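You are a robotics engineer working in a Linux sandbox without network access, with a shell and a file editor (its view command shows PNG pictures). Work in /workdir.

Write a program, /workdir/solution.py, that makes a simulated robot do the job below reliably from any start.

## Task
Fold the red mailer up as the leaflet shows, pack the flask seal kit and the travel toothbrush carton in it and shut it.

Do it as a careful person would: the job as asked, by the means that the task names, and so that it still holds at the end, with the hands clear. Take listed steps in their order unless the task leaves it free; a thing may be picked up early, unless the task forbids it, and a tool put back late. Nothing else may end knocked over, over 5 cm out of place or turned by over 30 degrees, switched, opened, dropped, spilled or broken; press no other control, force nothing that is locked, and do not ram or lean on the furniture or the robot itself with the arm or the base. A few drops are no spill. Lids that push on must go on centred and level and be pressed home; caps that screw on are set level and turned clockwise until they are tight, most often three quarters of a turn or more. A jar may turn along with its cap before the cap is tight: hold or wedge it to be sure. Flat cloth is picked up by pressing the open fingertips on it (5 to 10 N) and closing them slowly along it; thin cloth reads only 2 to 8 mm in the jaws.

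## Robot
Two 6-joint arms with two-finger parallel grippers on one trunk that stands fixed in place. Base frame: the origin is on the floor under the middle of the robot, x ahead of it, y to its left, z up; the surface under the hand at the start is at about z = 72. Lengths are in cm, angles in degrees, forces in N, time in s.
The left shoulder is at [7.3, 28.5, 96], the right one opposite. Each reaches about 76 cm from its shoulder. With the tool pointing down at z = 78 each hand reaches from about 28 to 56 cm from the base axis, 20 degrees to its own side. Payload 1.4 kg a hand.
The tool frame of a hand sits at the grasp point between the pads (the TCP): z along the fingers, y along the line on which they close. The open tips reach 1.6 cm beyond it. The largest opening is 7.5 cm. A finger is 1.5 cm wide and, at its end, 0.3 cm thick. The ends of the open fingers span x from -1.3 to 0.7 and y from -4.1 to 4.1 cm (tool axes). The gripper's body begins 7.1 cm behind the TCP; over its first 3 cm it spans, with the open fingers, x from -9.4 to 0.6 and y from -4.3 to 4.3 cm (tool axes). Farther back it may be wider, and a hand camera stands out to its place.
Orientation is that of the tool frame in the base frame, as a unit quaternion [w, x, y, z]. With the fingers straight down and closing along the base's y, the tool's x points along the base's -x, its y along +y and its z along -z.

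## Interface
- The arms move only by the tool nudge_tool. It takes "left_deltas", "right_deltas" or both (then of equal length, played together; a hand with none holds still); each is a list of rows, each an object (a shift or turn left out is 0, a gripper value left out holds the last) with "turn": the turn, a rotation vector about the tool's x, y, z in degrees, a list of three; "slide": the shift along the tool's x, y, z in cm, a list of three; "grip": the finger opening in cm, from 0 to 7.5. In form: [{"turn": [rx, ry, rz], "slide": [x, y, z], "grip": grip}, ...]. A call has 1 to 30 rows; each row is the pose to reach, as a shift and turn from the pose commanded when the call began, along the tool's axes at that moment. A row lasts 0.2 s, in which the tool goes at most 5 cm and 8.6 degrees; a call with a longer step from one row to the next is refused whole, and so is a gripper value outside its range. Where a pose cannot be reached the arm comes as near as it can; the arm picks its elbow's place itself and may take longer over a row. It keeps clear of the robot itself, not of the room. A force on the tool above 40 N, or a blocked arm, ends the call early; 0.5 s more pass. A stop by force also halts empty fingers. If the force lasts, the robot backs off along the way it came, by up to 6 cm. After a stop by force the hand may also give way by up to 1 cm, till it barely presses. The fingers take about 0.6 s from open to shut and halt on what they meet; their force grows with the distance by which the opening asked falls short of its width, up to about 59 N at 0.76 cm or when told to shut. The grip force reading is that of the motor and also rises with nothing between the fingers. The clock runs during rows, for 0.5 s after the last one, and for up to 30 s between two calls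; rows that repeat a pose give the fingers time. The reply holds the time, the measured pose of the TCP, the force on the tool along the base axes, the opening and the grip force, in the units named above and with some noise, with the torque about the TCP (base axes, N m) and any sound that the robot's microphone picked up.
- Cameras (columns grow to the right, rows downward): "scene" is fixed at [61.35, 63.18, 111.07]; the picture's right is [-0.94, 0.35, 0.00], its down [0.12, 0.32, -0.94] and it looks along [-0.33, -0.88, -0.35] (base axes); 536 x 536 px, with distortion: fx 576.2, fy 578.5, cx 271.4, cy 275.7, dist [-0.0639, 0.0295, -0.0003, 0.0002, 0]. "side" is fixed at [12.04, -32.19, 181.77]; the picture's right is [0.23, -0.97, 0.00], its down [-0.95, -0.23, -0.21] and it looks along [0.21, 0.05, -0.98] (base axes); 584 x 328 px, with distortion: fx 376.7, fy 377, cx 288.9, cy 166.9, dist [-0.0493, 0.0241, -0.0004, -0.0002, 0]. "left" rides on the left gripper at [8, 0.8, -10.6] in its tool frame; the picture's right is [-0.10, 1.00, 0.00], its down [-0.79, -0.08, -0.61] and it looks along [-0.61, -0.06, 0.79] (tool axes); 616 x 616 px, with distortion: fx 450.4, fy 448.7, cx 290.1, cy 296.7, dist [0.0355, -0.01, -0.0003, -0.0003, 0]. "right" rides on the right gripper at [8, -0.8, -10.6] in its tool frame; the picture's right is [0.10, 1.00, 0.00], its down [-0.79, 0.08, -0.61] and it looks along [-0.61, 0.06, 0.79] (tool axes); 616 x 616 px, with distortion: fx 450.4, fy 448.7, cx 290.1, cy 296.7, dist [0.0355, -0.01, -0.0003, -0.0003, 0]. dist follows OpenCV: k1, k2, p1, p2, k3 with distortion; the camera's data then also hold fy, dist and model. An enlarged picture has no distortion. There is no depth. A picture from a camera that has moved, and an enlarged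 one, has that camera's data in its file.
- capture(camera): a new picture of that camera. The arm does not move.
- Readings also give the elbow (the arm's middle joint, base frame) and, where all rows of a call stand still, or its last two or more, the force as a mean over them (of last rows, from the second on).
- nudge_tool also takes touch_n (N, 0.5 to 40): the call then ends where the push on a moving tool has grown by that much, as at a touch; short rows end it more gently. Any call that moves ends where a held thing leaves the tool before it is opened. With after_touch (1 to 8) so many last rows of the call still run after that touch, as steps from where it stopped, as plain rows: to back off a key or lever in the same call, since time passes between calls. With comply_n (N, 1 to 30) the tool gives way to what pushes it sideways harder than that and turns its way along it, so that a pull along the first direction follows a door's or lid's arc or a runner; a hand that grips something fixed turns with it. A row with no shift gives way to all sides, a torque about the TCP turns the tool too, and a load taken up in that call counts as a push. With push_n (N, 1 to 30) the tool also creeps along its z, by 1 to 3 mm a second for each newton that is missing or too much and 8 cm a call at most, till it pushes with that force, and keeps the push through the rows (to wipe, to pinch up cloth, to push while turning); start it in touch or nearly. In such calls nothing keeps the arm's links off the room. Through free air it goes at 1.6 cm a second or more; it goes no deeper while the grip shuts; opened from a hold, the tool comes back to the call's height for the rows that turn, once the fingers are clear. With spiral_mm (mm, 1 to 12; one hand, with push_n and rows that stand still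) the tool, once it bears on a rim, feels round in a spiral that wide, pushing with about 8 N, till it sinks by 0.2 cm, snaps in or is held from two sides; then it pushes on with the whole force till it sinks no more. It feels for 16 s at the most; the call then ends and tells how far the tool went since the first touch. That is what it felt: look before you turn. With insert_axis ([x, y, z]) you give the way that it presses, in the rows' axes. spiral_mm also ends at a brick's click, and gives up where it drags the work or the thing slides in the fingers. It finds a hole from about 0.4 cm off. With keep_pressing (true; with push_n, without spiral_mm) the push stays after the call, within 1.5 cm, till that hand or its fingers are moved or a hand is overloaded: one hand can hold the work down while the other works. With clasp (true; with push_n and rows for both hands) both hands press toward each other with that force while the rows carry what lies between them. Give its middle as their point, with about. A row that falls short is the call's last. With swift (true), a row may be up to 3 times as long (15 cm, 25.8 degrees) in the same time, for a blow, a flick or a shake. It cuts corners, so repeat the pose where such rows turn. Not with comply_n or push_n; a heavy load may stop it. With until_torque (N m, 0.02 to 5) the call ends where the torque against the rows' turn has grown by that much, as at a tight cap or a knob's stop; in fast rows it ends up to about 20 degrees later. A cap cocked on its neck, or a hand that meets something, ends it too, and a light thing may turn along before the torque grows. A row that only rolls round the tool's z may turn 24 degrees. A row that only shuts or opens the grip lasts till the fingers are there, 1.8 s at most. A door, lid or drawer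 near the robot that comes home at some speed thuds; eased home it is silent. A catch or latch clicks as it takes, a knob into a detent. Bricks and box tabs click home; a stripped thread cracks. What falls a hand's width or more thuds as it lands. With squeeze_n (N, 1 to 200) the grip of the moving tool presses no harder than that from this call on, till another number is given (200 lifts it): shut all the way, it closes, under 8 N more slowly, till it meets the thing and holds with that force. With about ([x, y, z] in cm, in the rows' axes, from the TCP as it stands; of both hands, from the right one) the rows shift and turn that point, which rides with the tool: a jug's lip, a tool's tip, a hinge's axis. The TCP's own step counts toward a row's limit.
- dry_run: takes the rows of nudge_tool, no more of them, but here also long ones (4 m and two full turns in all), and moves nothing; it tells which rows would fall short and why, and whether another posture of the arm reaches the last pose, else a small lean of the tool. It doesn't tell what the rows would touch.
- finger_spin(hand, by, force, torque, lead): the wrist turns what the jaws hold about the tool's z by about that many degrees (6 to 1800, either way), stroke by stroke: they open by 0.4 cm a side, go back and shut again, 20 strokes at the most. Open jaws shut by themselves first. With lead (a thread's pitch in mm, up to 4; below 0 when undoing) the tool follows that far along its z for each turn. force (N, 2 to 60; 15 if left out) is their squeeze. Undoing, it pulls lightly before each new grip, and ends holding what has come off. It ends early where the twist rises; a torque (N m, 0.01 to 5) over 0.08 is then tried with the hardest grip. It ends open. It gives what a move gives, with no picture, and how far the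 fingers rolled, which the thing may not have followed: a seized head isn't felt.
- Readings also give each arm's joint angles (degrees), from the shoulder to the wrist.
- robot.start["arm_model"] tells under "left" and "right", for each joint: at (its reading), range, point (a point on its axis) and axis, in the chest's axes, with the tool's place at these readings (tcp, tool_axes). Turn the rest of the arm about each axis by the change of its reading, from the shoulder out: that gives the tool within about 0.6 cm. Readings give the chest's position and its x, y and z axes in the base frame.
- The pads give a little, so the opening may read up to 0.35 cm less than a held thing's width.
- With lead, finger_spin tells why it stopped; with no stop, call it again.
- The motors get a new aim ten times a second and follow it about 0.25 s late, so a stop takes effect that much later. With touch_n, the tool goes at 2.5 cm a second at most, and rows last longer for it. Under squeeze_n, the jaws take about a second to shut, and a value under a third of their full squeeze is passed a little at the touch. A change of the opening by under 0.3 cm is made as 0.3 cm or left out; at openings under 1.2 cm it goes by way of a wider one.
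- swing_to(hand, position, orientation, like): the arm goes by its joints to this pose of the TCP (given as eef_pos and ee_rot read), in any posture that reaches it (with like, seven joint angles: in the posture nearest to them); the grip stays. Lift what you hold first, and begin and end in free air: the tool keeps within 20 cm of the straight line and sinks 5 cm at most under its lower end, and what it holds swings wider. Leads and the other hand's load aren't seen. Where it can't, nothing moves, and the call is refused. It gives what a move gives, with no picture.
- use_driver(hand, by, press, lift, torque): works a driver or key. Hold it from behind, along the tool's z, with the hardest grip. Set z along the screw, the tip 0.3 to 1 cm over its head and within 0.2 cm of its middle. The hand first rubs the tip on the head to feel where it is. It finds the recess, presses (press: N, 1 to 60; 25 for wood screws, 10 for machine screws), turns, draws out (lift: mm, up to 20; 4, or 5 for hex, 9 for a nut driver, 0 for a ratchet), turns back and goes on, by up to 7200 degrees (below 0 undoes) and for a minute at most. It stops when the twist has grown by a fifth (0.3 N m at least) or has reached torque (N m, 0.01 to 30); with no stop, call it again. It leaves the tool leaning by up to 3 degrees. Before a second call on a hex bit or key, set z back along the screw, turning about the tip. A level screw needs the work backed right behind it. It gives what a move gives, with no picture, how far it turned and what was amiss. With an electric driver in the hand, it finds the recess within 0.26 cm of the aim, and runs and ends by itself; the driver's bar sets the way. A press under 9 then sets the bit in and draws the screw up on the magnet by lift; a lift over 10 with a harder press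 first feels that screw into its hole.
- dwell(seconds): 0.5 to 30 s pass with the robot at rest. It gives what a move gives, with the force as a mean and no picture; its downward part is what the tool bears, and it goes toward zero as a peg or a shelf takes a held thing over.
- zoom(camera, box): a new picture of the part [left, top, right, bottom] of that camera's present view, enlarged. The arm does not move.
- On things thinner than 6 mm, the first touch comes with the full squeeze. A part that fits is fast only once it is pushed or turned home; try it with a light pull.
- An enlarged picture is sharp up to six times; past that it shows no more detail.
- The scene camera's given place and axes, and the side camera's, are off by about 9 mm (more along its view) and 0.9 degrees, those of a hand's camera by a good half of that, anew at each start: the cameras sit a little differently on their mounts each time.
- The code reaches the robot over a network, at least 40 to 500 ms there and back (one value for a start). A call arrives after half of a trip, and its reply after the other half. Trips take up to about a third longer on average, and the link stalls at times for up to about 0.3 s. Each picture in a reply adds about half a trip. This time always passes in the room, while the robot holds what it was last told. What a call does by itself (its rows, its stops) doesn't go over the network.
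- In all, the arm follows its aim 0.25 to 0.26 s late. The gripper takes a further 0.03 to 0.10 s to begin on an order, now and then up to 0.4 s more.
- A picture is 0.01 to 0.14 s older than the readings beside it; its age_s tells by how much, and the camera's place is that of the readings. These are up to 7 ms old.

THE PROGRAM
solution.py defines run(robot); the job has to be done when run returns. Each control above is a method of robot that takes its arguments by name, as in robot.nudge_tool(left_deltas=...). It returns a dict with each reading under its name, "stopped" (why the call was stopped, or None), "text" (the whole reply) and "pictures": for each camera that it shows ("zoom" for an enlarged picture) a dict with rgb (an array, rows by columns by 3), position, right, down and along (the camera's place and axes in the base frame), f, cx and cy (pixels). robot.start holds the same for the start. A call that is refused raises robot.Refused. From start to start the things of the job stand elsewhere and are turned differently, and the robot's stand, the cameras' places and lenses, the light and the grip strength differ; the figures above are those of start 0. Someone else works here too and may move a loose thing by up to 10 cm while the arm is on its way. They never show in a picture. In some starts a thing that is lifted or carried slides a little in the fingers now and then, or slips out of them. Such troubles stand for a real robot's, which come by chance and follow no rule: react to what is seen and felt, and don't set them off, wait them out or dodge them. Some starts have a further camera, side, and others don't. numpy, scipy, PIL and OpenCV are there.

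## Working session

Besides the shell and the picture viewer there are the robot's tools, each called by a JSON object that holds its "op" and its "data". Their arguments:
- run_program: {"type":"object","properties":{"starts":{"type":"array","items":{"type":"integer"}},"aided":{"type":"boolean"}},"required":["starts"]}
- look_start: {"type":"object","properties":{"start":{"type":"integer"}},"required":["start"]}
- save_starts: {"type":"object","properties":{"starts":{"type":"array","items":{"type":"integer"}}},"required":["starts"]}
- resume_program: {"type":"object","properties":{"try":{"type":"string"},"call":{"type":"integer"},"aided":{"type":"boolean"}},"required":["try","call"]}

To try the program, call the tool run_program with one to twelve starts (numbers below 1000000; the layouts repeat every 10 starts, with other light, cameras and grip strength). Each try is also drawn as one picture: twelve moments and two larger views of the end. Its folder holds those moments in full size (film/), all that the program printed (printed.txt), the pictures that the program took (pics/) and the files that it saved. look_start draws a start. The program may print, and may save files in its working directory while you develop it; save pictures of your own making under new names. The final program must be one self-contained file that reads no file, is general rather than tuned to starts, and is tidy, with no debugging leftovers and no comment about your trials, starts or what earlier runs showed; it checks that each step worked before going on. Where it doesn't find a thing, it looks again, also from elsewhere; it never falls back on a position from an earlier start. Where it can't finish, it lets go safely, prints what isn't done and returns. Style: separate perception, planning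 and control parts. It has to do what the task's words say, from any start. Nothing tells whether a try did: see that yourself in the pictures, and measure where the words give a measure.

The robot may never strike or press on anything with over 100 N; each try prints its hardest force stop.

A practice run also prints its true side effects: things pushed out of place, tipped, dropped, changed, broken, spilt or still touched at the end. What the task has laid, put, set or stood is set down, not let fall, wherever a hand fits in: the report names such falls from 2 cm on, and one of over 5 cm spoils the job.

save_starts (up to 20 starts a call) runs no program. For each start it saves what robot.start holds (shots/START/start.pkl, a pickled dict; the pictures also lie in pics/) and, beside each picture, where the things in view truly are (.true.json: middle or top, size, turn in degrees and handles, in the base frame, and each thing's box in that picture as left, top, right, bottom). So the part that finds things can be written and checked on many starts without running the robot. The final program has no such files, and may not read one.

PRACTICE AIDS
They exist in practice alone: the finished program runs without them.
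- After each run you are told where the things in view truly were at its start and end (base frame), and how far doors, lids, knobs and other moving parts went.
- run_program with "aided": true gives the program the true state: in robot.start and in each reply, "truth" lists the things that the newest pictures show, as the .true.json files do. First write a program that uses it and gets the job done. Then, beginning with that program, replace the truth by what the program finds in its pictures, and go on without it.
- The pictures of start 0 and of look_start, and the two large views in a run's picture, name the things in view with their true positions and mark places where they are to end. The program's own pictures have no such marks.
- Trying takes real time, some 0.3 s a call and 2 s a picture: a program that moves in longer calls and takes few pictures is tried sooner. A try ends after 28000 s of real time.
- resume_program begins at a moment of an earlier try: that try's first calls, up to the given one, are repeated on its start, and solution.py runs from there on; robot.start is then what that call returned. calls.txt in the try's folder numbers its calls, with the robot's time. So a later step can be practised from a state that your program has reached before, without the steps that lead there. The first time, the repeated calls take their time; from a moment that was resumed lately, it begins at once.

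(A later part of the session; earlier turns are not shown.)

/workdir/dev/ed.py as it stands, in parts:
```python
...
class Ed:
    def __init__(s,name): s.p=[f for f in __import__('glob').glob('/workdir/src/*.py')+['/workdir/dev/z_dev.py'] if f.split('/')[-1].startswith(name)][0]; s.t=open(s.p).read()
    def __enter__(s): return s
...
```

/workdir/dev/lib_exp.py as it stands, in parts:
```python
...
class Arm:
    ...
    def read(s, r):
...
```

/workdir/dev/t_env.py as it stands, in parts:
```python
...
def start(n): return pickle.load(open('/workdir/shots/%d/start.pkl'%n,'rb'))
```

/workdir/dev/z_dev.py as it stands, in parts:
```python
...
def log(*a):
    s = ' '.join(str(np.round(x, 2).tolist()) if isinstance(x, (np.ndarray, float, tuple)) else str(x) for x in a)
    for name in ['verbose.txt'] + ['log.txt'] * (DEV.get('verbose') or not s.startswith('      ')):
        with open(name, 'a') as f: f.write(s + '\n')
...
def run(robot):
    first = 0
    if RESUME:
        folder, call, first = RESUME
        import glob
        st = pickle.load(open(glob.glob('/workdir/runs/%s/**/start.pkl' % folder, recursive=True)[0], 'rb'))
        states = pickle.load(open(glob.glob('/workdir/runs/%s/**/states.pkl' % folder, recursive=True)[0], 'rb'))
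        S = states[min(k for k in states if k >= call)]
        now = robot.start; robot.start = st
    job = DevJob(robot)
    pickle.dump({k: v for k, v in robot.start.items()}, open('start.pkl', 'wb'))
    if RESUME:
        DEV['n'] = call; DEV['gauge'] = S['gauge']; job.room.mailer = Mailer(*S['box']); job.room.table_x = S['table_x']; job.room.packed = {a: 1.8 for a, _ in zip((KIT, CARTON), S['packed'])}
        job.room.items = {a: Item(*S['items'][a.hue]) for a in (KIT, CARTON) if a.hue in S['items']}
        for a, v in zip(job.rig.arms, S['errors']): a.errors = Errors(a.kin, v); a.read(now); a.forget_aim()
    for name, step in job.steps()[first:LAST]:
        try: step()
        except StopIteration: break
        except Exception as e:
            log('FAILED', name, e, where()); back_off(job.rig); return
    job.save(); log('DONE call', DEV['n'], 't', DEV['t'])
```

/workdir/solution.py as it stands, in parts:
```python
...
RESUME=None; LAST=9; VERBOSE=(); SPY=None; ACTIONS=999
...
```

```bash
cd /workdir; sed -n '506,510p' runs/085_start21/calls.txt | cut -c1-200; for s in 20 21 22 23 24 25 26 27 28 29; do echo -n "$s: "; grep -m1 '== _close' runs/085_start$s/log.txt; grep -B3 -m1 '== _close' runs/085_start$s/log.txt | grep '^#' | tail -1;  done; grep -h "in hand" runs/085_start2*/log.txt | head -80
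```

```text
506 1394.7 s capture
507 1398.5 s nudge_tool
508 1398.6 s capture
509 1402.0 s nudge_tool
510 1409.1 s nudge_tool
20: == _close [] 0 call 557 t 1686.8
#557  box 40.1 -0.9 -62 err(0.1 -0.0 0)    g(-0.2 -0.2 1.2 -89) p(0.2 -0.8 3.0 1)
21: == _close [] 0 call 508 t 1398.5
#508  box 40.5 -1.1 -62 err(-0.1 0.1 0)    g(-0.2 0.1 1.2 -90) p(2.5 -0.5 3.0 -2 tilt8)
22: == _close [] 0 call 638 t 1868.5
#638  box 40.5 -0.8 -62 err(-0.0 -0.0 1)    g(-0.0 -0.1 1.2 -89) p(0.2 -0.8 3.0 1)
23: == _close [] 0 call 541 t 1508.6
#541  box 40.2 -0.8 -62 err(0.1 -0.0 -0)  wL=86/90  g(0.1 0.0 1.2 89) p(-0.3 -0.8 3.0 1)
24: == _close [] 0 call 547 t 1675.7
#547  box 40.8 -0.9 -62 err(0.0 0.2 1)    g(-0.1 0.0 1.2 -90) p(2.6 -0.5 3.0 -2 tilt10)
25: == _close [] 0 call 600 t 1819.0
#600  box 40.5 -0.9 -62 err(-0.0 0.1 -0)    g(-0.1 0.4 1.2 -90) p(-0.0 -0.2 3.0 0)
26: == _close [] 0 call 591 t 1570.6
#591  box 40.8 -1.0 -63 err(-0.0 -0.0 0)    g(0.1 0.2 1.2 89) p(0.0 -0.8 3.0 0)
27: == _close [] 0 call 595 t 1723.1
#595  box 40.3 -1.1 -63 err(0.1 -0.0 -0)    g(0.2 0.1 1.2 -90) p(-0.0 -0.7 3.0 0)
28: == _close [] 0 call 587 t 1758.8
#587  box 40.5 -0.9 -62 err(-0.1 0.1 -0)    g(0.0 0.2 1.2 89) p(-0.2 -0.7 3.0 -1)
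29: == _close [] 0 call 643 t 1716.6
#643  box 40.5 -0.9 -62 err(-0.1 -0.1 -1)    g(0.4 -0.1 1.2 -90) p(0.3 -0.4 3.0 0)
   in hand lifted 68 [0.1, 0.3, -0.0] tilt 0 o 5.07
   in hand over 72 [-0.1, 0.2, -0.2] tilt 0 o 5.07
   in hand lifted 94 [0.1, -0.1, -0.1] tilt 1 o 3.12
   in hand over 97 [0.4, 0.0, 0.0] tilt 0 o 3.12
   in hand lifted 430 [-0.2, -0.0, 0.0] tilt 0 o 5.07
   in hand over 435 [0.1, -0.0, 0.1] tilt 1 o 5.07
   in hand lifted 457 [0.3, -0.0, -0.1] tilt 0 o 3.25
   in hand over 463 [0.0, 0.4, -0.1] tilt 0 o 3.22
   in hand lifted 71 [0.1, 0.2, -0.1] tilt 0 o 5.07
   in hand over 74 [0.0, -0.2, 0.0] tilt 1 o 5.07
   in hand lifted 383 [-0.1, -0.1, -0.1] tilt 0 o 5.07
   in hand over 388 [0.1, -0.1, -0.1] tilt 1 o 5.07
   in hand lifted 410 [0.3, 0.0, -0.0] tilt 1 o 3.22
   in hand over 417 [0.1, 0.1, 0.0] tilt 1 o 3.22
   in hand lifted 68 [0.4, 0.1, -0.0] tilt 0 o 5.07
   in hand over 72 [0.5, -0.1, 0.0] tilt 1 o 5.07
   in hand lifted 95 [0.1, 0.3, 0.0] tilt 0 o 3.12
   in hand over 100 [-0.1, 0.3, -1.0] tilt 0 o 3.12
   in hand lifted 513 [0.5, -0.1, -0.1] tilt 0 o 5.07
   in hand over 518 [0.0, 0.0, -0.3] tilt 3 o 5.07
   in hand lifted 541 [-0.1, 0.3, 0.0] tilt 0 o 3.3
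   in hand over 547 [0.1, 0.2, -0.0] tilt 0 o 3.3
   in hand lifted 68 [-0.0, -0.4, -0.1] tilt 0 o 5.09
   in hand over 72 [-0.4, -0.3, 0.0] tilt 0 o 5.09
   in hand lifted 93 [0.4, 0.2, -0.1] tilt 0 o 3.12
   in hand over 97 [0.4, 0.2, -0.1] tilt 0 o 3.12
   in hand lifted 416 [-0.0, -0.2, -0.1] tilt 0 o 5.13
   in hand over 421 [0.1, -0.2, -0.1] tilt 1 o 5.13
   in hand lifted 442 [0.2, 0.3, -0.1] tilt 0 o 3.27
   in hand over 448 [0.3, 0.4, 0.0] tilt 0 o 3.27
   in hand lifted 70 [0.2, -0.3, -0.0] tilt 0 o 5.08
   in hand over 75 [0.4, -0.1, -0.1] tilt 1 o 5.08
   in hand lifted 97 [-0.2, 0.4, -0.0] tilt 0 o 3.24
   in hand over 100 [-0.4, 0.6, 0.0] tilt 0 o 3.24
   in hand lifted 421 [0.3, -0.2, -0.1] tilt 0 o 5.11
   in hand over 426 [-0.0, -0.0, -0.1] tilt 1 o 5.11
   in hand lifted 448 [-0.4, 0.5, -0.1] tilt 0 o 3.27
   in hand over 453 [0.3, 0.1, -0.0] tilt 0 o 3.24
   in hand lifted 67 [-0.1, 0.4, -0.1] tilt 0 o 5.23
   in hand over 70 [-0.3, 0.1, -0.0] tilt 0 o 5.23
   in hand lifted 92 [-0.1, 0.1, 0.0] tilt 1 o 3.12
   in hand over 96 [0.1, 0.4, 0.0] tilt 1 o 3.12
   in hand lifted 463 [-0.1, 0.3, -0.0] tilt 0 o 5.07
   in hand over 469 [0.1, 0.1, -0.4] tilt 5 o 5.07
   in hand lifted 492 [0.5, 0.4, -0.0] tilt 0 o 3.24
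   in hand over 498 [0.1, 0.2, -0.5] tilt 7 o 3.12
   in hand lifted 66 [-0.0, 0.1, -0.2] tilt 0 o 5.1
   in hand over 69 [0.0, -0.7, -0.1] tilt 0 o 5.1
   in hand lifted 90 [-0.1, -0.1, -0.0] tilt 0 o 3.13
   in hand over 94 [-0.1, -0.2, -0.0] tilt 0 o 3.13
   in hand lifted 465 [0.3, -0.4, -0.1] tilt 0 o 5.1
   in hand over 470 [-0.0, -0.1, -0.2] tilt 3 o 5.1
   in hand lifted 492 [-0.0, 0.3, 0.1] tilt 0 o 3.27
   in hand over 498 [0.0, 0.2, -0.0] tilt 8 o 3.1
   in hand lifted 64 [0.1, 0.1, -0.0] tilt 1 o 5.1
   in hand over 68 [0.2, 0.0, -0.1] tilt 0 o 5.1
   in hand lifted 91 [-0.0, 0.1, 0.0] tilt 0 o 3.14
   in hand over 96 [-0.0, 0.2, -0.1] tilt 0 o 3.14
   in hand lifted 468 [0.1, -0.2, -0.1] tilt 0 o 5.1
   in hand over 473 [0.0, -0.0, -1.0] tilt 2 o 5.05
   in hand lifted 496 [-0.1, 0.5, 0.2] tilt 8 o 3.12
   in hand over 501 [0.1, 0.3, 0.3] tilt 7 o 3.12
   in hand lifted 65 [0.2, 0.0, -0.1] tilt 1 o 5.08
   in hand over 69 [0.2, -0.0, 0.0] tilt 0 o 5.08
   in hand lifted 92 [0.3, 0.1, -0.1] tilt 0 o 3.13
   in hand over 96 [0.4, 0.1, 0.0] tilt 1 o 3.13
   in hand lifted 460 [0.2, 0.2, -0.1] tilt 0 o 5.1
   in hand over 465 [0.1, 0.0, -0.1] tilt 1 o 5.1
   in hand lifted 488 [0.1, 0.3, -0.0] tilt 0 o 3.25
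   in hand over 494 [-0.0, 0.3, 0.0] tilt 1 o 3.25
   in hand lifted 67 [-0.2, -0.5, -0.1] tilt 0 o 5.08
   in hand over 71 [0.1, -0.3, -0.0] tilt 0 o 5.08
   in hand lifted 97 [0.4, 0.4, -0.0] tilt 0 o 3.12
   in hand over 101 [0.6, 0.1, 0.0] tilt 0 o 3.12
   in hand lifted 501 [-0.3, -0.3, -0.0] tilt 0 o 5.08
   in hand over 507 [0.2, -0.1, -0.1] tilt 1 o 5.08
   in hand lifted 541 [0.0, 0.2, -0.0] tilt 4 o 3.18
   in hand over 546 [-0.4, -0.1, 0.0] tilt 4 o 3.18
```

```bash
cd /workdir; for s in 23 28 25 26; do echo "=== $s"; sed -n '/== _close/,$p' runs/085_start$s/verbose.txt | cut -c1-220 | awk '/== _close/{n++} n<2' | tail -18; done
```

```text
=== 23
      553 l at [0.1, -1.9, 11.9] aim [0.0, -1.8, 11.8] F [-2, -2, 3] o 5.17
      554 l at [0.1, -2.1, 12.0] aim [0.0, -2.0, 11.9] F [2, 1, 3] o 5.21
      555 l at [-0.0, -2.2, 11.4] aim [-0.1, -2.3, 11.4] F [2, 1, 2] o 7.37
      556 l at [-0.1, -2.4, 10.1] aim [-0.0, -1.9, 10.6] F [-1, 0, 3] o 6.31
      557 l at [-0.2, -2.2, 10.5] aim [0.1, -1.5, 10.9] F [-2, -2, 2] o 6.31
      558 l at [-0.2, -2.1, 10.3] aim [0.2, -1.2, 11.0] F [-2, -1, 2] o 6.31
      559 l at [-0.2, -1.4, 10.2] aim [0.3, -0.6, 10.8] F [2, 0, 2] o 5.32
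      560 l at [-0.0, -0.9, 10.1] aim [0.4, -0.1, 10.7] F [1, -1, 2] o 4.33
      561 l at [-0.0, -1.4, 8.7] aim [0.5, -0.7, 9.5] F [1, -1, 4] o 4.33
      562 l at [0.0, -1.7, 7.6] aim [0.5, -1.3, 8.4] F [1, -1, 2] o 4.79
      563 l at [-0.0, -1.8, 7.9] aim [0.3, -1.7, 8.4] F [-3, -1, 3] o 5.05
      564 l at [0.1, -2.0, 8.0] aim [0.3, -1.9, 8.3] F [0, 0, 2] o 5.09
      565 l at [-0.1, -2.2, 8.1] aim [0.3, -2.5, 8.3] F [0, 0, 2] o 5.59
      566 l at [0.0, -2.4, 8.0] aim [0.3, -2.8, 8.3] F [2, 2, 3] o 5.59
      567 l at [-0.4, -3.0, 6.2] aim [-0.0, -3.6, 6.8] F [1, 1, 11] o 6.8
      569 l at [0.0, -3.4, 12.8] aim [-0.0, -3.6, 12.8] F [-1, 0, -1] o 6.8
#573  box 41.4 -0.1 -62 err(0.0 -0.0 -0)  lid=88/92 flap=88/88  g(0.2 -0.1 1.2 89) p(-0.3 -0.8 3.0 0)
DONE call 575 t 1585.4
=== 28
      607 l at [-0.2, -2.4, 11.2] aim [-0.3, -2.3, 11.1] F [-2, -1, 2] o 7.37
      608 l at [-0.3, -2.6, 10.0] aim [-0.1, -1.9, 10.4] F [2, 1, 2] o 6.3
      609 l at [-0.4, -2.3, 10.1] aim [0.1, -1.4, 10.8] F [-1, -2, 2] o 6.3
      610 l at [-0.4, -2.2, 10.1] aim [0.4, -1.2, 11.1] F [-2, -3, 2] o 6.3
      611 l at [-0.2, -1.4, 10.2] aim [0.6, -0.7, 10.8] F [0, 0, -1] o 5.19
      612 l at [-0.0, -1.0, 10.0] aim [0.7, -0.3, 10.6] F [1, 0, 3] o 4.26
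      613 l at [-0.0, -1.3, 8.8] aim [0.7, -0.9, 9.5] F [1, -1, 4] o 4.33
      614 l at [0.1, -1.7, 7.7] aim [0.7, -1.5, 8.3] F [0, 0, 4] o 4.77
      615 l at [0.1, -1.8, 7.6] aim [0.7, -1.7, 8.3] F [2, 1, 3] o 4.77
      616 l at [0.2, -1.9, 8.1] aim [0.4, -2.1, 8.2] F [0, 1, 2] o 5.04
      617 l at [0.2, -2.1, 8.0] aim [0.3, -2.2, 8.1] F [2, 1, 3] o 5.04
      618 l at [0.2, -2.1, 8.0] aim [0.1, -2.2, 7.9] F [2, 1, 4] o 5.02
      619 l at [0.0, -2.4, 8.1] aim [-0.0, -2.8, 7.9] F [4, 0, 2] o 5.65
      620 l at [0.1, -2.6, 7.9] aim [-0.0, -3.0, 7.8] F [1, 0, 2] o 5.65
      621 l at [-0.3, -3.3, 6.1] aim [0.0, -3.7, 6.7] F [-2, -1, 12] o 6.85
      623 l at [-0.1, -3.5, 12.9] aim [0.0, -3.7, 12.7] F [0, 0, -3] o 6.85
#627  box 41.1 -0.8 -62 err(-0.1 0.1 0)  lid=88/91 flap=88/88  g(0.0 0.1 1.2 88) p(-0.2 -0.9 3.0 -1)
DONE call 629 t 1855.5
=== 25
      622 l at [-0.4, -2.4, 11.1] aim [-0.7, -2.5, 11.0] F [0, 1, 4] o 7.45
      623 l at [-0.4, -2.4, 11.1] aim [-0.4, -2.5, 11.3] F [-3, 0, 3] o 7.45
      624 l at [-0.4, -2.4, 11.1] aim [-0.2, -2.5, 11.5] F [-2, 0, 2] o 7.45
      625 l at [-0.4, -2.7, 10.2] aim [0.1, -2.0, 10.8] F [2, 1, 2] o 6.28
      626 l at [-0.4, -2.5, 10.2] aim [0.4, -1.5, 11.1] F [-5, -1, 2] o 6.28
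      627 l at [-0.3, -2.2, 10.2] aim [0.6, -1.2, 11.2] F [-3, -1, 2] o 6.28
      628 l at [-0.1, -1.7, 10.0] aim [0.6, -0.7, 10.9] F [2, 1, 3] o 5.38
      629 l at [-0.2, -1.7, 10.0] aim [0.6, -0.7, 10.9] F [1, 0, 1] o 5.38
      630 l at [-0.2, -1.7, 10.0] aim [0.6, -0.7, 10.9] F [3, 0, 1] o 5.38
      631 l at [0.0, -0.9, 10.0] aim [0.6, -0.3, 10.7] F [6, 1, 1] o 4.37
      632 l at [0.0, -1.5, 8.6] aim [0.6, -0.8, 9.6] F [1, 0, 3] o 4.41
      633 l at [0.1, -1.8, 7.6] aim [0.6, -1.4, 8.5] F [1, 0, 3] o 4.72
      634 l at [0.1, -1.9, 7.9] aim [0.4, -1.8, 8.4] F [2, -1, 1] o 5.03
      635 l at [0.0, -2.2, 8.1] aim [0.3, -2.4, 8.5] F [-2, 0, 2] o 5.62
      636 l at [0.1, -2.5, 8.0] aim [0.3, -2.7, 8.3] F [1, 1, 2] o 5.62
      637 l at [-0.2, -3.2, 6.7] aim [-0.0, -3.7, 6.7] F [-1, -1, 14] o 6.83
      639 l at [0.0, -3.5, 12.6] aim [-0.0, -3.7, 12.7] F [5, 1, -2] o 6.83
#643  box 42.3 2.8 -74 err(-0.0 0.1 -1)  lid=54/54 flap=58/56  g(-0.1 0.2 1.2 -89) p(-0.0 -0.4 3.0 1)
=== 26
      602 l at [0.0, -2.4, 12.3] aim [-0.1, -1.9, 12.0] F [-1, -1, 5] o 2.89
      603 l at [0.0, -2.2, 12.4] aim [-0.1, -1.6, 12.2] F [-4, -2, 2] o 2.89
      604 l at [-0.0, -2.0, 11.9] aim [-0.1, -1.7, 11.8] F [-3, -2, 2] o 5.18
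      605 l at [0.0, -2.1, 12.0] aim [-0.1, -1.9, 12.0] F [1, 0, 2] o 5.18
      606 l at [-0.0, -2.2, 11.3] aim [-0.1, -2.1, 11.4] F [3, 2, 3] o 7.4
      607 l at [-0.1, -2.4, 10.1] aim [-0.1, -1.8, 10.6] F [3, 1, 2] o 6.29
      608 l at [-0.3, -2.1, 10.4] aim [0.0, -1.4, 10.9] F [0, 0, 2] o 6.29
      609 l at [-0.3, -2.0, 10.2] aim [0.3, -1.2, 11.0] F [-2, -2, 1] o 6.29
      610 l at [-0.2, -1.4, 10.1] aim [0.5, -0.7, 10.9] F [3, 0, 1] o 5.4
      611 l at [-0.1, -1.1, 10.0] aim [0.6, -0.3, 10.7] F [5, 1, 1] o 4.43
      612 l at [0.0, -1.4, 8.7] aim [0.7, -0.8, 9.5] F [0, -1, 3] o 4.43
      613 l at [-0.0, -1.7, 7.5] aim [0.6, -1.3, 8.4] F [-4, -1, 4] o 4.75
      614 l at [0.0, -2.0, 7.7] aim [0.5, -1.8, 8.4] F [1, 0, 1] o 5.1
      615 l at [0.1, -2.2, 8.2] aim [0.4, -2.4, 8.6] F [-2, 0, 1] o 5.59
      616 l at [0.1, -2.4, 7.9] aim [0.4, -2.7, 8.5] F [1, 1, 2] o 5.59
      617 l at [-0.2, -3.3, 6.6] aim [0.0, -3.7, 6.7] F [0, 0, 14] o 6.8
      619 l at [-0.1, -3.4, 12.7] aim [0.0, -3.7, 12.7] F [1, 0, -3] o 6.8
#623  box 42.8 3.3 -78 err(-0.1 0.1 0)  lid=53/54 flap=59/58  g(0.2 -0.1 1.2 -90) p(0.1 -1.0 3.0 1)
```

```bash
cd /workdir; python3 - <<'EOF'
s=open('dev/z_dev.py').read()
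s=s.replace("""        folder, call, first = RESUME
""","""        def time_of(folder, call):
            return next(float(l.split()[1]) for l in open('/workdir/runs/%s/calls.txt' % folder) if l.split()[0] == str(call))
        folder, call, first = RESUME if isinstance(RESUME, tuple) else min(RESUME, key=lambda r: abs(time_of(*r[:2]) - robot.start['t']))
        log('resumed', folder, call, robot.start['t'])
""")
open('dev/z_dev.py','w').write(s)
EOF
head -3 runs/085_start21/calls.txt
echo "CL=[('085_start%d'%s,c,7) for s,c in ((20,557),(21,508),(22,638),(23,541),(24,547),(25,600),(26,591),(27,595),(28,587),(29,643))]" > dev/cl.txt
dev/mk "$(cat dev/cl.txt); RESUME=CL; LAST=9; VERBOSE=('_close',); SPY='scene'; ACTIONS=1"
```

```text
1 4.2 s nudge_tool
2 5.0 s swing_to
3 9.6 s nudge_tool
```

{"op": "resume_program", "data": {"try": "085_start22", "call": 638, "aided": true}}

```text
start 22: the program ran to its end; ended at 1961 s after 72 calls; force stops 0; side effects: none; picture: runs/086_start22/film.png
truly, at the start (base frame, cm): red mailer middle [45.7, -7.1, 72.1], turned -82.0 degrees; flask seal kit middle [49.7, 29.4, 72.9], turned -55.0 degrees; red mailer inside top [46.1, -7.1, 72.3], turned -82.0 degrees; travel toothbrush carton middle [35.4, -37.1, 72.9], turned -119.0 degrees; red mailer left front ear middle [36.1, 3.5, 72.1], turned to -0.0 degrees (shut 90.0, open 0.0); red mailer left wall top middle [43.6, 9.2, 72.1], turned to -0.0 degrees (shut 90.0, open 0.0); red mailer left outer wall middle [44.0, 5.8, 72.1], turned to -0.0 degrees (shut 90.0, open 0.0); red mailer left inner wall middle [43.1, 12.6, 72.1], turned to -0.0 degrees (shut 90.0, open 0.0); red mailer right front ear middle [39.2, -19.8, 72.1], turned to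 -0.0 degrees (shut 90.0, open 0.0); red mailer front wall middle [37.5, -8.2, 72.1], turned to 0.0 degrees (shut 90.0, open 0.0); red mailer left back ear middle [52.3, 5.6, 72.1], turned to 0.0 degrees (shut 90.0, open 0.0); red mailer right outer wall middle [47.4, -20.0, 72.1], turned to -0.0 degrees (shut 90.0, open 0.0); red mailer right wall top middle [47.9, -23.5, 72.1], turned to -0.0 degrees (shut 90.0, open 0.0); red mailer right inner wall middle [48.3, -26.8, 72.1], turned to -0.0 degrees (shut 90.0, open 0.0); red mailer back wall middle [54.0, -6.0, 72.1], turned to -0.0 degrees (shut 90.0, open 0.0); red mailer right back ear middle [55.3, -17.7, 72.1], turned to 0.0 degrees (shut 90.0, open 0.0)
truly, at the end (base frame, cm): red mailer middle [41.3, 3.3, 72.1], turned -75.0 degrees; flask seal kit middle [41.0, 3.2, 73.2], turned 16.0 degrees; red mailer inside top [41.7, 3.4, 72.3], turned -75.0 degrees; travel toothbrush carton middle [40.4, 2.8, 75.0], turned -73.0 degrees; red mailer left wall top middle [38.9, 12.5, 78.5], turned to 85.2 degrees (shut 90.0, open 0.0); red mailer left lid wing middle [38.8, 11.6, 79.5], turned to 89.7 degrees (shut 90.0, open 0.0); red mailer left back ear middle [41.7, 13.2, 75.1], turned to 89.5 degrees (shut 90.0, open 0.0); red mailer left outer wall middle [38.8, 12.8, 75.3], turned to 89.6 degrees (shut 90.0, open 0.0); red mailer left inner wall middle [39.0, 12.1, 75.4], turned to 94.2 degrees (shut 90.0, open 0.0); red mailer left front ear middle [36.2, 11.8, 75.1], turned to 89.5 degrees (shut 90.0, open 0.0); red mailer right wall top middle [43.8, -5.9, 78.5], turned to 84.5 degrees (shut 90.0, open 0.0); red mailer right lid wing middle [43.3, -5.3, 79.5], turned to 88.3 degrees (shut 90.0, open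 0.0); red mailer lid middle [42.3, 3.5, 81.3], turned to 53.9 degrees (shut 90.0, open 0.0); red mailer right outer wall middle [43.9, -6.2, 75.3], turned to 89.6 degrees (shut 90.0, open 0.0); red mailer right inner wall middle [43.7, -5.5, 75.5], turned to 94.8 degrees (shut 90.0, open 0.0); red mailer tuck flap middle [35.9, 1.8, 83.2], turned to 56.0 degrees (shut 90.0, open 0.0)
truly, parts that move: red mailer left front ear turns from 90 (shut) to 0 (open) degrees: -0 at the start, -23.9 to 146.6 on the way, 89.5 at the end; red mailer left wall top turns from 90 (shut) to 0 (open) degrees: -0 at the start, -0 to 90.6 on the way, 85.2 at the end; red mailer left outer wall turns from 90 (shut) to 0 (open) degrees: -0 at the start, -0 to 90.4 on the way, 89.6 at the end; red mailer left inner wall turns from 90 (shut) to 0 (open) degrees: -0 at the start, -0 to 111.4 on the way, 94.2 at the end; red mailer right front ear turns from 90 (shut) to 0 (open) degrees: -0 at the start, -23.9 to 139.9 on the way, 89.5 at the end; red mailer front wall turns from 90 (shut) to 0 (open) degrees: 0 at the start, 0 to 146.7 on the way, 90.8 at the end; red mailer left back ear turns from 90 (shut) to 0 (open) degrees: 0 at the start, -27.9 to 140.8 on the way, 89.5 at the end; red mailer right outer wall turns from 90 (shut) to 0 (open) degrees: -0 at the start, -0 to 90.4 on the way, 89.6 at the end
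```

{"op": "resume_program", "data": {"try": "085_start26", "call": 591, "aided": true}}

```text
start 26: the program ran to its end; ended at 1637 s after 62 calls; force stops 0; side effects: none; picture: runs/087_start26/film.png
truly, at the start (base frame, cm): red mailer middle [44.7, -3.1, 72.1], turned 180.0 degrees; flask seal kit middle [55.3, 23.2, 72.9], turned 89.0 degrees; red mailer inside top [44.7, -3.5, 72.3], turned 180.0 degrees; travel toothbrush carton middle [39.6, -40.7, 72.9], turned 108.0 degrees; red mailer right lid wing middle [33.7, -19.5, 72.1], turned to 0.0 degrees (shut 90.0, open 0.0); red mailer right back ear middle [33.0, -11.2, 72.1], turned to 0.0 degrees (shut 90.0, open 0.0); red mailer lid middle [44.7, -19.5, 72.1], turned to -0.0 degrees (shut 90.0, open 0.0); red mailer back wall middle [44.7, -11.4, 72.1], turned to -0.0 degrees (shut 90.0, open 0.0); red mailer tuck flap middle [44.7, -27.3, 72.1], turned to -0.0 degrees (shut 90.0, open 0.0); red mailer right outer wall middle [31.7, -3.1, 72.1], turned to -0.0 degrees (shut 90.0, open 0.0); red mailer right wall top middle [28.2, -3.1, 72.1], turned to -0.0 degrees (shut 90.0, open 0.0); red mailer right inner wall middle [24.8, -3.1, 72.1], turned to -0.0 degrees (shut 90.0, open 0.0); red mailer left lid wing middle [55.7, -19.5, 72.1], turned to 0.0 degrees (shut 90.0, open 0.0); red mailer left back ear middle [56.5, -11.3, 72.1], turned to 0.0 degrees (shut 90.0, open 0.0); red mailer right front ear middle [33.0, 5.1, 72.1], turned to -0.0 degrees (shut 90.0, open 0.0); red mailer front wall middle [44.7, 5.2, 72.1], turned to 0.0 degrees (shut 90.0, open 0.0)
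truly, at the end (base frame, cm): red mailer middle [43.3, 3.0, 72.1], turned -77.0 degrees; flask seal kit middle [43.1, 2.8, 73.2], turned -167.0 degrees; red mailer inside top [43.7, 3.1, 72.3], turned -77.0 degrees; travel toothbrush carton middle [42.2, 2.7, 75.0], turned -75.0 degrees; red mailer left lid wing middle [41.1, 11.5, 79.5], turned to 88.2 degrees (shut 90.0, open 0.0); red mailer left wall top middle [41.2, 12.3, 78.5], turned to 85.3 degrees (shut 90.0, open 0.0); red mailer left outer wall middle [41.1, 12.6, 75.3], turned to 89.6 degrees (shut 90.0, open 0.0); red mailer left back ear middle [44.0, 12.9, 75.1], turned to 89.5 degrees (shut 90.0, open 0.0); red mailer left inner wall middle [41.3, 11.9, 75.4], turned to 94.0 degrees (shut 90.0, open 0.0); red mailer left front ear middle [38.4, 11.6, 75.1], turned to 89.5 degrees (shut 90.0, open 0.0); red mailer right wall top middle [45.4, -6.3, 78.5], turned to 84.7 degrees (shut 90.0, open 0.0); red mailer right lid wing middle [44.9, -5.7, 79.5], turned to 88.2 degrees (shut 90.0, open 0.0); red mailer lid middle [44.3, 3.2, 81.4], turned to 53.5 degrees (shut 90.0, open 0.0); red mailer right front ear middle [42.6, -6.9, 75.1], turned to 89.5 degrees (shut 90.0, open 0.0); red mailer right outer wall middle [45.4, -6.6, 75.3], turned to 89.6 degrees (shut 90.0, open 0.0); red mailer right inner wall middle [45.3, -5.9, 75.4], turned to 94.6 degrees (shut 90.0, open 0.0)
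truly, parts that move: red mailer right lid wing turns from 90 (shut) to 0 (open) degrees: 0 at the start, 0 to 145.8 on the way, 88.2 at the end; red mailer right back ear turns from 90 (shut) to 0 (open) degrees: 0 at the start, -27.9 to 146.5 on the way, 89.5 at the end; red mailer lid turns from 90 (shut) to 0 (open) degrees: -0 at the start, -22.7 to 86.3 on the way, 53.5 at the end; red mailer back wall turns from 90 (shut) to 0 (open) degrees: -0 at the start, -0 to 146.7 on the way, 90.6 at the end; red mailer tuck flap turns from 90 (shut) to 0 (open) degrees: -0 at the start, -0 to 110.8 on the way, 57.6 at the end; red mailer right outer wall turns from 90 (shut) to 0 (open) degrees: -0 at the start, -0 to 90.4 on the way, 89.6 at the end; red mailer right wall top turns from 90 (shut) to 0 (open) degrees: -0 at the start, -0 to 89.8 on the way, 84.7 at the end; red mailer right inner wall turns from 90 (shut) to 0 (open) degrees: -0 at the start, -0 to 111 on the way, 94.6 at the end
```

```bash
cd /workdir; cat runs/086_start22/verbose.txt | cut -c1-200; echo; cat runs/087_start26/verbose.txt | cut -c1-200
```

```text
resumed 085_start22 638 1868.8
== _close [] 0 call 638 t 0
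      644 l at [-0.1, 6.3, 18.0] aim [0.0, 6.3, 18.1] F [10, 8, 4] o 1.98
      645 l at [0.1, 6.3, 18.3] aim [0.1, 6.3, 18.2] F [-1, -2, 0] o 1.95
      646 l at [-0.0, 4.9, 17.2] aim [0.0, 4.4, 17.0] F [2, 2, 5] o 1.95
          true (0.0 0.0 -1)  back=90 beL=89 beR=90 flap=81 front=89 iL=94 lid=-6 oL=90 tL=85 tR=84 wL=90 wR=87  g(-0.0 -0.1 1.2 -89) p(0.2 -0.8 3.0 1)
      648 l at [0.0, 4.5, 17.2] aim [0.0, 4.1, 16.8] F [3, 4, 5] o 1.95
          true (0.0 0.0 -1)    g(-0.0 -0.1 1.2 -89) p(0.2 -0.8 3.0 1)
      650 l at [0.0, 2.6, 17.1] aim [0.0, 1.9, 15.8] F [-1, 1, 6] o 2.25
          true (0.0 0.0 -1)  flap=71 iR=95 lid=5  g(-0.0 -0.1 1.2 -89) p(0.2 -0.8 3.0 1)
      652 l at [0.1, 2.1, 16.9] aim [-0.0, 1.8, 15.1] F [-4, -1, 8] o 2.25
          true (0.1 -0.0 -1)  lid=9  g(-0.1 -0.0 1.2 -89) p(0.2 -0.8 3.0 1)
      654 l at [0.1, 2.2, 16.8] aim [-0.1, 2.1, 14.9] F [-6, -2, 10] o 2.22
          true (0.1 -0.0 -1)  flap=69  g(-0.1 -0.0 1.2 -89) p(0.2 -0.8 3.0 1)
      656 l at [0.0, -0.1, 16.3] aim [-0.1, 0.5, 13.8] F [0, -1, 11] o 2.58
          true (0.1 -0.0 -1)  flap=66 feL=89 lid=22  g(-0.1 -0.0 1.2 -89) p(0.2 -0.8 3.0 1)
      658 l at [0.0, -0.1, 16.2] aim [-0.0, 0.8, 13.8] F [2, 1, 11] o 2.58
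          true (0.2 0.0 -1)  lid=24  g(-0.1 -0.0 1.2 -89) p(0.1 -0.9 3.0 1)
      660 l at [0.0, -0.3, 16.1] aim [-0.0, 1.0, 13.8] F [-3, -2, 9] o 2.58
          true (0.2 0.0 -1)    g(-0.1 -0.0 1.2 -89) p(0.1 -0.9 3.0 1)
      662 l at [0.1, -1.1, 13.6] aim [-0.0, -0.3, 12.6] F [0, 0, 5] o 3.03
          true (0.1 -0.4 -1)  flap=89 lid=34  g(-0.1 -0.0 1.2 -90) p(0.2 -0.8 3.0 1)
      664 l at [0.1, -2.5, 12.1] aim [-0.1, -1.4, 11.5] F [0, 0, 5] o 3.0
          true (0.1 -0.4 -1)  flap=79 lid=49  g(-0.1 -0.0 1.2 -90) p(0.2 -0.8 3.0 1)
      666 l at [0.0, -2.0, 12.2] aim [-0.2, -1.1, 11.8] F [-1, -2, 3] o 3.0
          true (0.1 0.1 -2)    g(-0.1 -0.0 1.2 -89) p(0.1 -0.9 3.0 2)
      668 l at [0.0, -2.0, 12.2] aim [-0.2, -1.2, 12.0] F [0, -1, 2] o 3.0
          true (0.1 0.1 -2)    g(-0.1 -0.0 1.2 -89) p(0.1 -0.9 3.0 2)
      670 l at [-0.2, -1.7, 11.9] aim [-0.2, -1.4, 11.8] F [-2, -3, 2] o 5.22
          true (0.1 0.1 -2)  flap=73 lid=45  g(-0.1 -0.0 1.2 -89) p(0.2 -0.8 3.0 2)
      672 l at [-0.1, -1.9, 11.9] aim [-0.1, -1.8, 11.9] F [0, 0, 2] o 5.22
          true (0.1 0.1 -2)    g(-0.1 -0.0 1.2 -89) p(0.2 -0.8 3.0 2)
      674 l at [-0.1, -2.0, 11.9] aim [-0.0, -2.0, 12.0] F [4, 4, 3] o 5.22
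          true (0.1 0.1 -2)    g(-0.1 -0.0 1.2 -89) p(0.2 -0.8 3.0 2)
      676 l at [-0.2, -2.2, 11.2] aim [0.0, -2.4, 11.5] F [-6, -2, 1] o 7.41
          true (0.1 0.1 -2)  flap=71  g(-0.1 -0.0 1.2 -89) p(0.1 -0.9 3.0 2)
      678 l at [-0.1, -2.2, 11.3] aim [0.1, -2.5, 11.6] F [0, 1, 2] o 7.41
          true (0.1 0.1 -1)    g(-0.1 -0.0 1.2 -90) p(0.1 -0.9 3.0 1)
      680 l at [-0.1, -2.7, 10.0] aim [0.2, -2.2, 10.8] F [-3, -2, 1] o 6.24
          true (0.1 -0.1 -1)  flap=83 lid=54  g(-0.0 -0.1 1.2 -90) p(0.2 -0.9 3.0 1)
      682 l at [-0.1, -2.4, 10.4] aim [0.3, -1.7, 11.1] F [-2, -2, 1] o 6.24
          true (0.1 -0.1 -1)  lid=52  g(-0.0 -0.1 1.2 -90) p(0.2 -0.9 3.0 1)
      684 l at [-0.2, -2.0, 10.3] aim [0.4, -1.3, 11.2] F [-2, -2, 1] o 6.24
          true (0.0 0.2 -1)    g(-0.0 -0.1 1.2 -90) p(0.2 -0.8 3.0 1)
      686 l at [-0.1, -1.8, 10.1] aim [0.5, -0.9, 11.0] F [1, 0, 2] o 5.34
          true (0.1 0.6 -1)  flap=92 lid=55  g(-0.1 -0.2 1.2 -90) p(0.2 -1.0 3.0 1)
      688 l at [-0.0, -1.0, 10.0] aim [0.6, -0.3, 10.7] F [2, 0, 2] o 4.44
          true (0.2 2.1 -1)  lid=58 wR=88  g(-0.1 -0.2 1.2 -90) p(0.2 -0.9 3.0 0)
      690 l at [0.0, -1.3, 8.7] aim [0.6, -0.9, 9.6] F [1, -1, 4] o 4.44
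          true (0.2 2.3 -1)  flap=90 feR=89 lid=67  g(-0.0 -0.2 1.2 -90) p(0.2 -0.9 3.0 1)
      692 l at [0.1, -1.5, 8.7] aim [0.5, -1.0, 9.7] F [2, 0, 0] o 4.47
          true (0.2 2.3 -1)    g(-0.0 -0.2 1.2 -90) p(0.2 -0.9 3.0 1)
      694 l at [0.0, -1.8, 7.7] aim [0.5, -1.6, 8.6] F [4, 0, 3] o 4.77
          true (0.2 2.4 -1)  flap=86 lid=73  g(-0.0 -0.2 1.2 -90) p(0.2 -0.9 3.0 0)
      696 l at [-0.0, -2.0, 7.8] aim [0.3, -2.0, 8.4] F [0, 0, 1] o 5.1
          true (0.2 2.5 -1)  flap=66 lid=75  g(-0.1 -0.3 1.2 -90) p(0.2 -1.0 3.0 0)
      698 l at [-0.0, -2.3, 8.0] aim [0.3, -2.6, 8.6] F [-2, 0, 1] o 5.61
          true (0.2 2.5 -1)    g(-0.1 -0.3 1.2 -90) p(0.2 -1.0 3.0 0)
      700 l at [0.0, -2.5, 7.9] aim [0.4, -2.8, 8.5] F [-6, -1, 2] o 5.61
          true (0.2 2.4 -1)    g(-0.0 -0.2 1.2 -90) p(0.2 -0.9 3.0 0)
      702 l at [-0.2, -3.1, 6.8] aim [-0.0, -3.7, 6.7] F [-1, -1, 15] o 6.81
          true (0.2 2.2 -1)  flap=48 front=91 lid=86  g(-0.1 -0.2 1.2 -89) p(0.2 -0.9 3.0 1)
      705 l at [0.1, -3.4, 12.7] aim [-0.0, -3.7, 12.7] F [0, -2, -3] o 6.81
          true (0.3 1.7 0)  flap=53 lid=53  g(-0.1 -0.2 1.2 -89) p(0.1 -1.0 3.0 1)
#710  box 42.2 3.4 -75 err(-0.1 0.0 1)  lid=52/54 flap=57/56  g(0.0 -0.3 1.2 -89) p(0.3 -1.0 3.0 2)
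== _close [] 1 call 710 t 1960.4
DONE call 710 t 1960.4

resumed 085_start26 591 1570.7
== _close [] 0 call 591 t 0
      597 l at [-0.1, 6.2, 17.9] aim [-0.0, 6.3, 18.1] F [1, 2, 0] o 1.89
      598 l at [-0.1, 6.3, 17.9] aim [0.1, 6.4, 18.3] F [0, 0, -1] o 1.89
      599 l at [-0.0, 4.6, 17.2] aim [0.0, 4.5, 17.0] F [1, 2, 3] o 1.89
          true (0.0 0.0 -0)  back=90 beL=90 beR=90 flap=80 front=90 iL=94 lid=-4 oL=90 tL=85 tR=85 wL=88 wR=86  g(0.1 0.2 1.2 89) p(0.0 -0.8 3.0 0)
      601 l at [0.0, 2.6, 16.5] aim [0.0, 2.4, 16.0] F [1, 1, 5] o 2.19
          true (0.1 -0.0 -0)  flap=84 iR=95 lid=6  g(0.0 0.2 1.2 89) p(-0.1 -0.8 3.0 0)
      603 l at [0.0, 2.4, 16.4] aim [-0.0, 2.3, 15.7] F [1, 1, 5] o 2.21
          true (0.1 -0.0 -0)    g(0.0 0.2 1.2 89) p(-0.1 -0.8 3.0 0)
      605 l at [-0.0, 2.3, 16.3] aim [-0.0, 2.3, 15.5] F [-2, -2, 4] o 2.21
          true (0.1 -0.0 -0)  flap=86 lid=8  g(0.0 0.2 1.2 89) p(-0.1 -0.8 3.0 0)
      607 l at [-0.0, 0.5, 14.9] aim [-0.0, 0.6, 14.3] F [3, 2, 4] o 2.65
          true (0.1 -0.0 -0)  flap=97 feL=90 lid=21  g(0.0 0.2 1.2 89) p(-0.1 -0.8 3.0 0)
      609 l at [0.1, -1.1, 13.7] aim [-0.0, -0.8, 13.1] F [0, 0, 3] o 2.89
          true (0.1 -0.1 -0)  flap=89 lid=34  g(0.0 0.3 1.2 89) p(-0.1 -0.8 3.0 0)
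      611 l at [-0.0, -0.9, 13.6] aim [-0.1, -0.6, 13.1] F [-3, -2, 4] o 2.89
          true (0.1 -0.1 -0)    g(0.0 0.3 1.2 89) p(-0.1 -0.8 3.0 0)
      613 l at [0.0, -2.3, 12.5] aim [-0.0, -1.7, 12.0] F [1, 0, 5] o 2.89
          true (0.1 -0.1 -0)  flap=83 lid=46 wR=88  g(0.0 0.3 1.2 89) p(-0.1 -0.8 3.0 0)
      615 l at [-0.0, -2.1, 11.8] aim [-0.1, -1.8, 11.6] F [-3, -1, 4] o 5.18
          true (0.1 -0.0 -0)  flap=74  g(0.0 0.2 1.2 89) p(-0.1 -0.8 3.0 0)
      617 l at [0.0, -2.2, 12.0] aim [-0.0, -1.9, 11.8] F [6, 4, 4] o 5.18
          true (0.1 -0.0 -0)    g(0.0 0.2 1.2 89) p(-0.1 -0.8 3.0 0)
      619 l at [-0.1, -2.2, 11.3] aim [-0.1, -2.0, 11.2] F [5, 5, 2] o 7.4
          true (0.1 -0.0 -0)  flap=76 lid=43  g(0.0 0.2 1.2 89) p(-0.1 -0.8 3.0 0)
      621 l at [-0.2, -2.5, 9.9] aim [-0.0, -1.7, 10.4] F [2, 1, 2] o 6.29
          true (0.0 -0.2 -0)  flap=87 lid=54  g(0.1 0.2 1.2 89) p(0.0 -0.8 3.0 0)
      623 l at [-0.4, -2.0, 10.4] aim [0.1, -1.3, 10.9] F [-2, -2, 2] o 6.29
          true (-0.0 0.2 -1)  lid=51  g(0.1 0.2 1.2 89) p(-0.1 -0.9 3.0 0)
      625 l at [-0.4, -2.0, 10.2] aim [0.4, -1.2, 11.0] F [-2, -2, 1] o 6.29
          true (-0.0 0.2 -1)    g(0.1 0.2 1.2 89) p(-0.0 -0.8 3.0 0)
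      627 l at [-0.3, -1.5, 10.0] aim [0.6, -0.7, 10.9] F [-7, -2, 2] o 5.13
          true (0.0 0.9 -1)  flap=99 lid=53  g(-0.0 0.2 1.2 89) p(-0.0 -0.8 3.0 0)
      629 l at [-0.2, -1.5, 10.2] aim [0.7, -0.8, 10.9] F [3, 2, 3] o 5.37
          true (0.1 1.0 -1)  lid=51  g(-0.0 0.2 1.2 89) p(-0.0 -0.8 3.0 0)
      631 l at [0.1, -1.1, 10.0] aim [0.8, -0.3, 10.6] F [1, 0, 2] o 4.29
          true (0.3 1.6 -0)  flap=102 lid=56  g(0.1 0.2 1.2 89) p(-0.1 -0.8 3.0 0)
      633 l at [0.1, -1.4, 8.9] aim [0.7, -0.8, 9.5] F [-1, -1, 4] o 4.35
          true (0.3 2.0 -0)  flap=98 feR=90 lid=64  g(0.1 0.2 1.2 89) p(-0.1 -0.8 3.0 0)
      635 l at [0.2, -1.9, 7.4] aim [0.6, -1.4, 8.3] F [0, 0, 4] o 4.56
          true (0.4 2.4 -1)  flap=86 lid=75  g(0.1 -0.0 1.2 89) p(-0.1 -0.9 3.0 1)
      637 l at [0.0, -1.9, 7.5] aim [0.4, -1.4, 8.4] F [2, 1, -2] o 4.86
          true (0.3 2.6 -1)  flap=82  g(0.1 -0.0 1.2 89) p(-0.0 -1.0 3.0 1)
      639 l at [-0.0, -2.1, 7.8] aim [0.3, -1.8, 8.4] F [1, -1, 1] o 4.86
          true (0.3 2.6 -1)  flap=68  g(0.1 -0.0 1.2 89) p(-0.0 -1.0 3.0 1)
      641 l at [0.0, -2.3, 8.2] aim [0.3, -2.3, 8.5] F [-2, 0, 3] o 5.56
          true (0.3 2.6 -1)  flap=65  g(0.0 0.1 1.2 89) p(-0.0 -1.0 3.0 1)
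      643 l at [0.1, -2.5, 7.9] aim [0.3, -2.6, 8.4] F [-4, -2, 1] o 5.56
          true (0.3 2.6 -1)    g(0.0 0.0 1.2 89) p(-0.0 -1.0 3.0 1)
      645 l at [-0.1, -3.4, 6.7] aim [0.0, -3.7, 6.7] F [-1, -1, 12] o 6.78
          true (0.1 2.4 -0)  flap=51 lid=86  g(0.1 0.0 1.2 89) p(-0.1 -1.0 3.0 0)
      648 l at [-0.1, -3.4, 12.6] aim [0.0, -3.7, 12.7] F [-1, 0, -3] o 6.78
          true (0.2 1.7 1)  flap=53 lid=53  g(0.1 -0.0 1.2 89) p(-0.1 -1.0 3.0 1)
#653  box 42.7 3.1 -77 err(-0.0 0.0 -0)  lid=52/54 flap=58/58  g(0.1 -0.2 1.2 -90) p(0.0 -1.1 3.0 2)
== _close [] 1 call 653 t 1637.0
DONE call 653 t 1637.0
```

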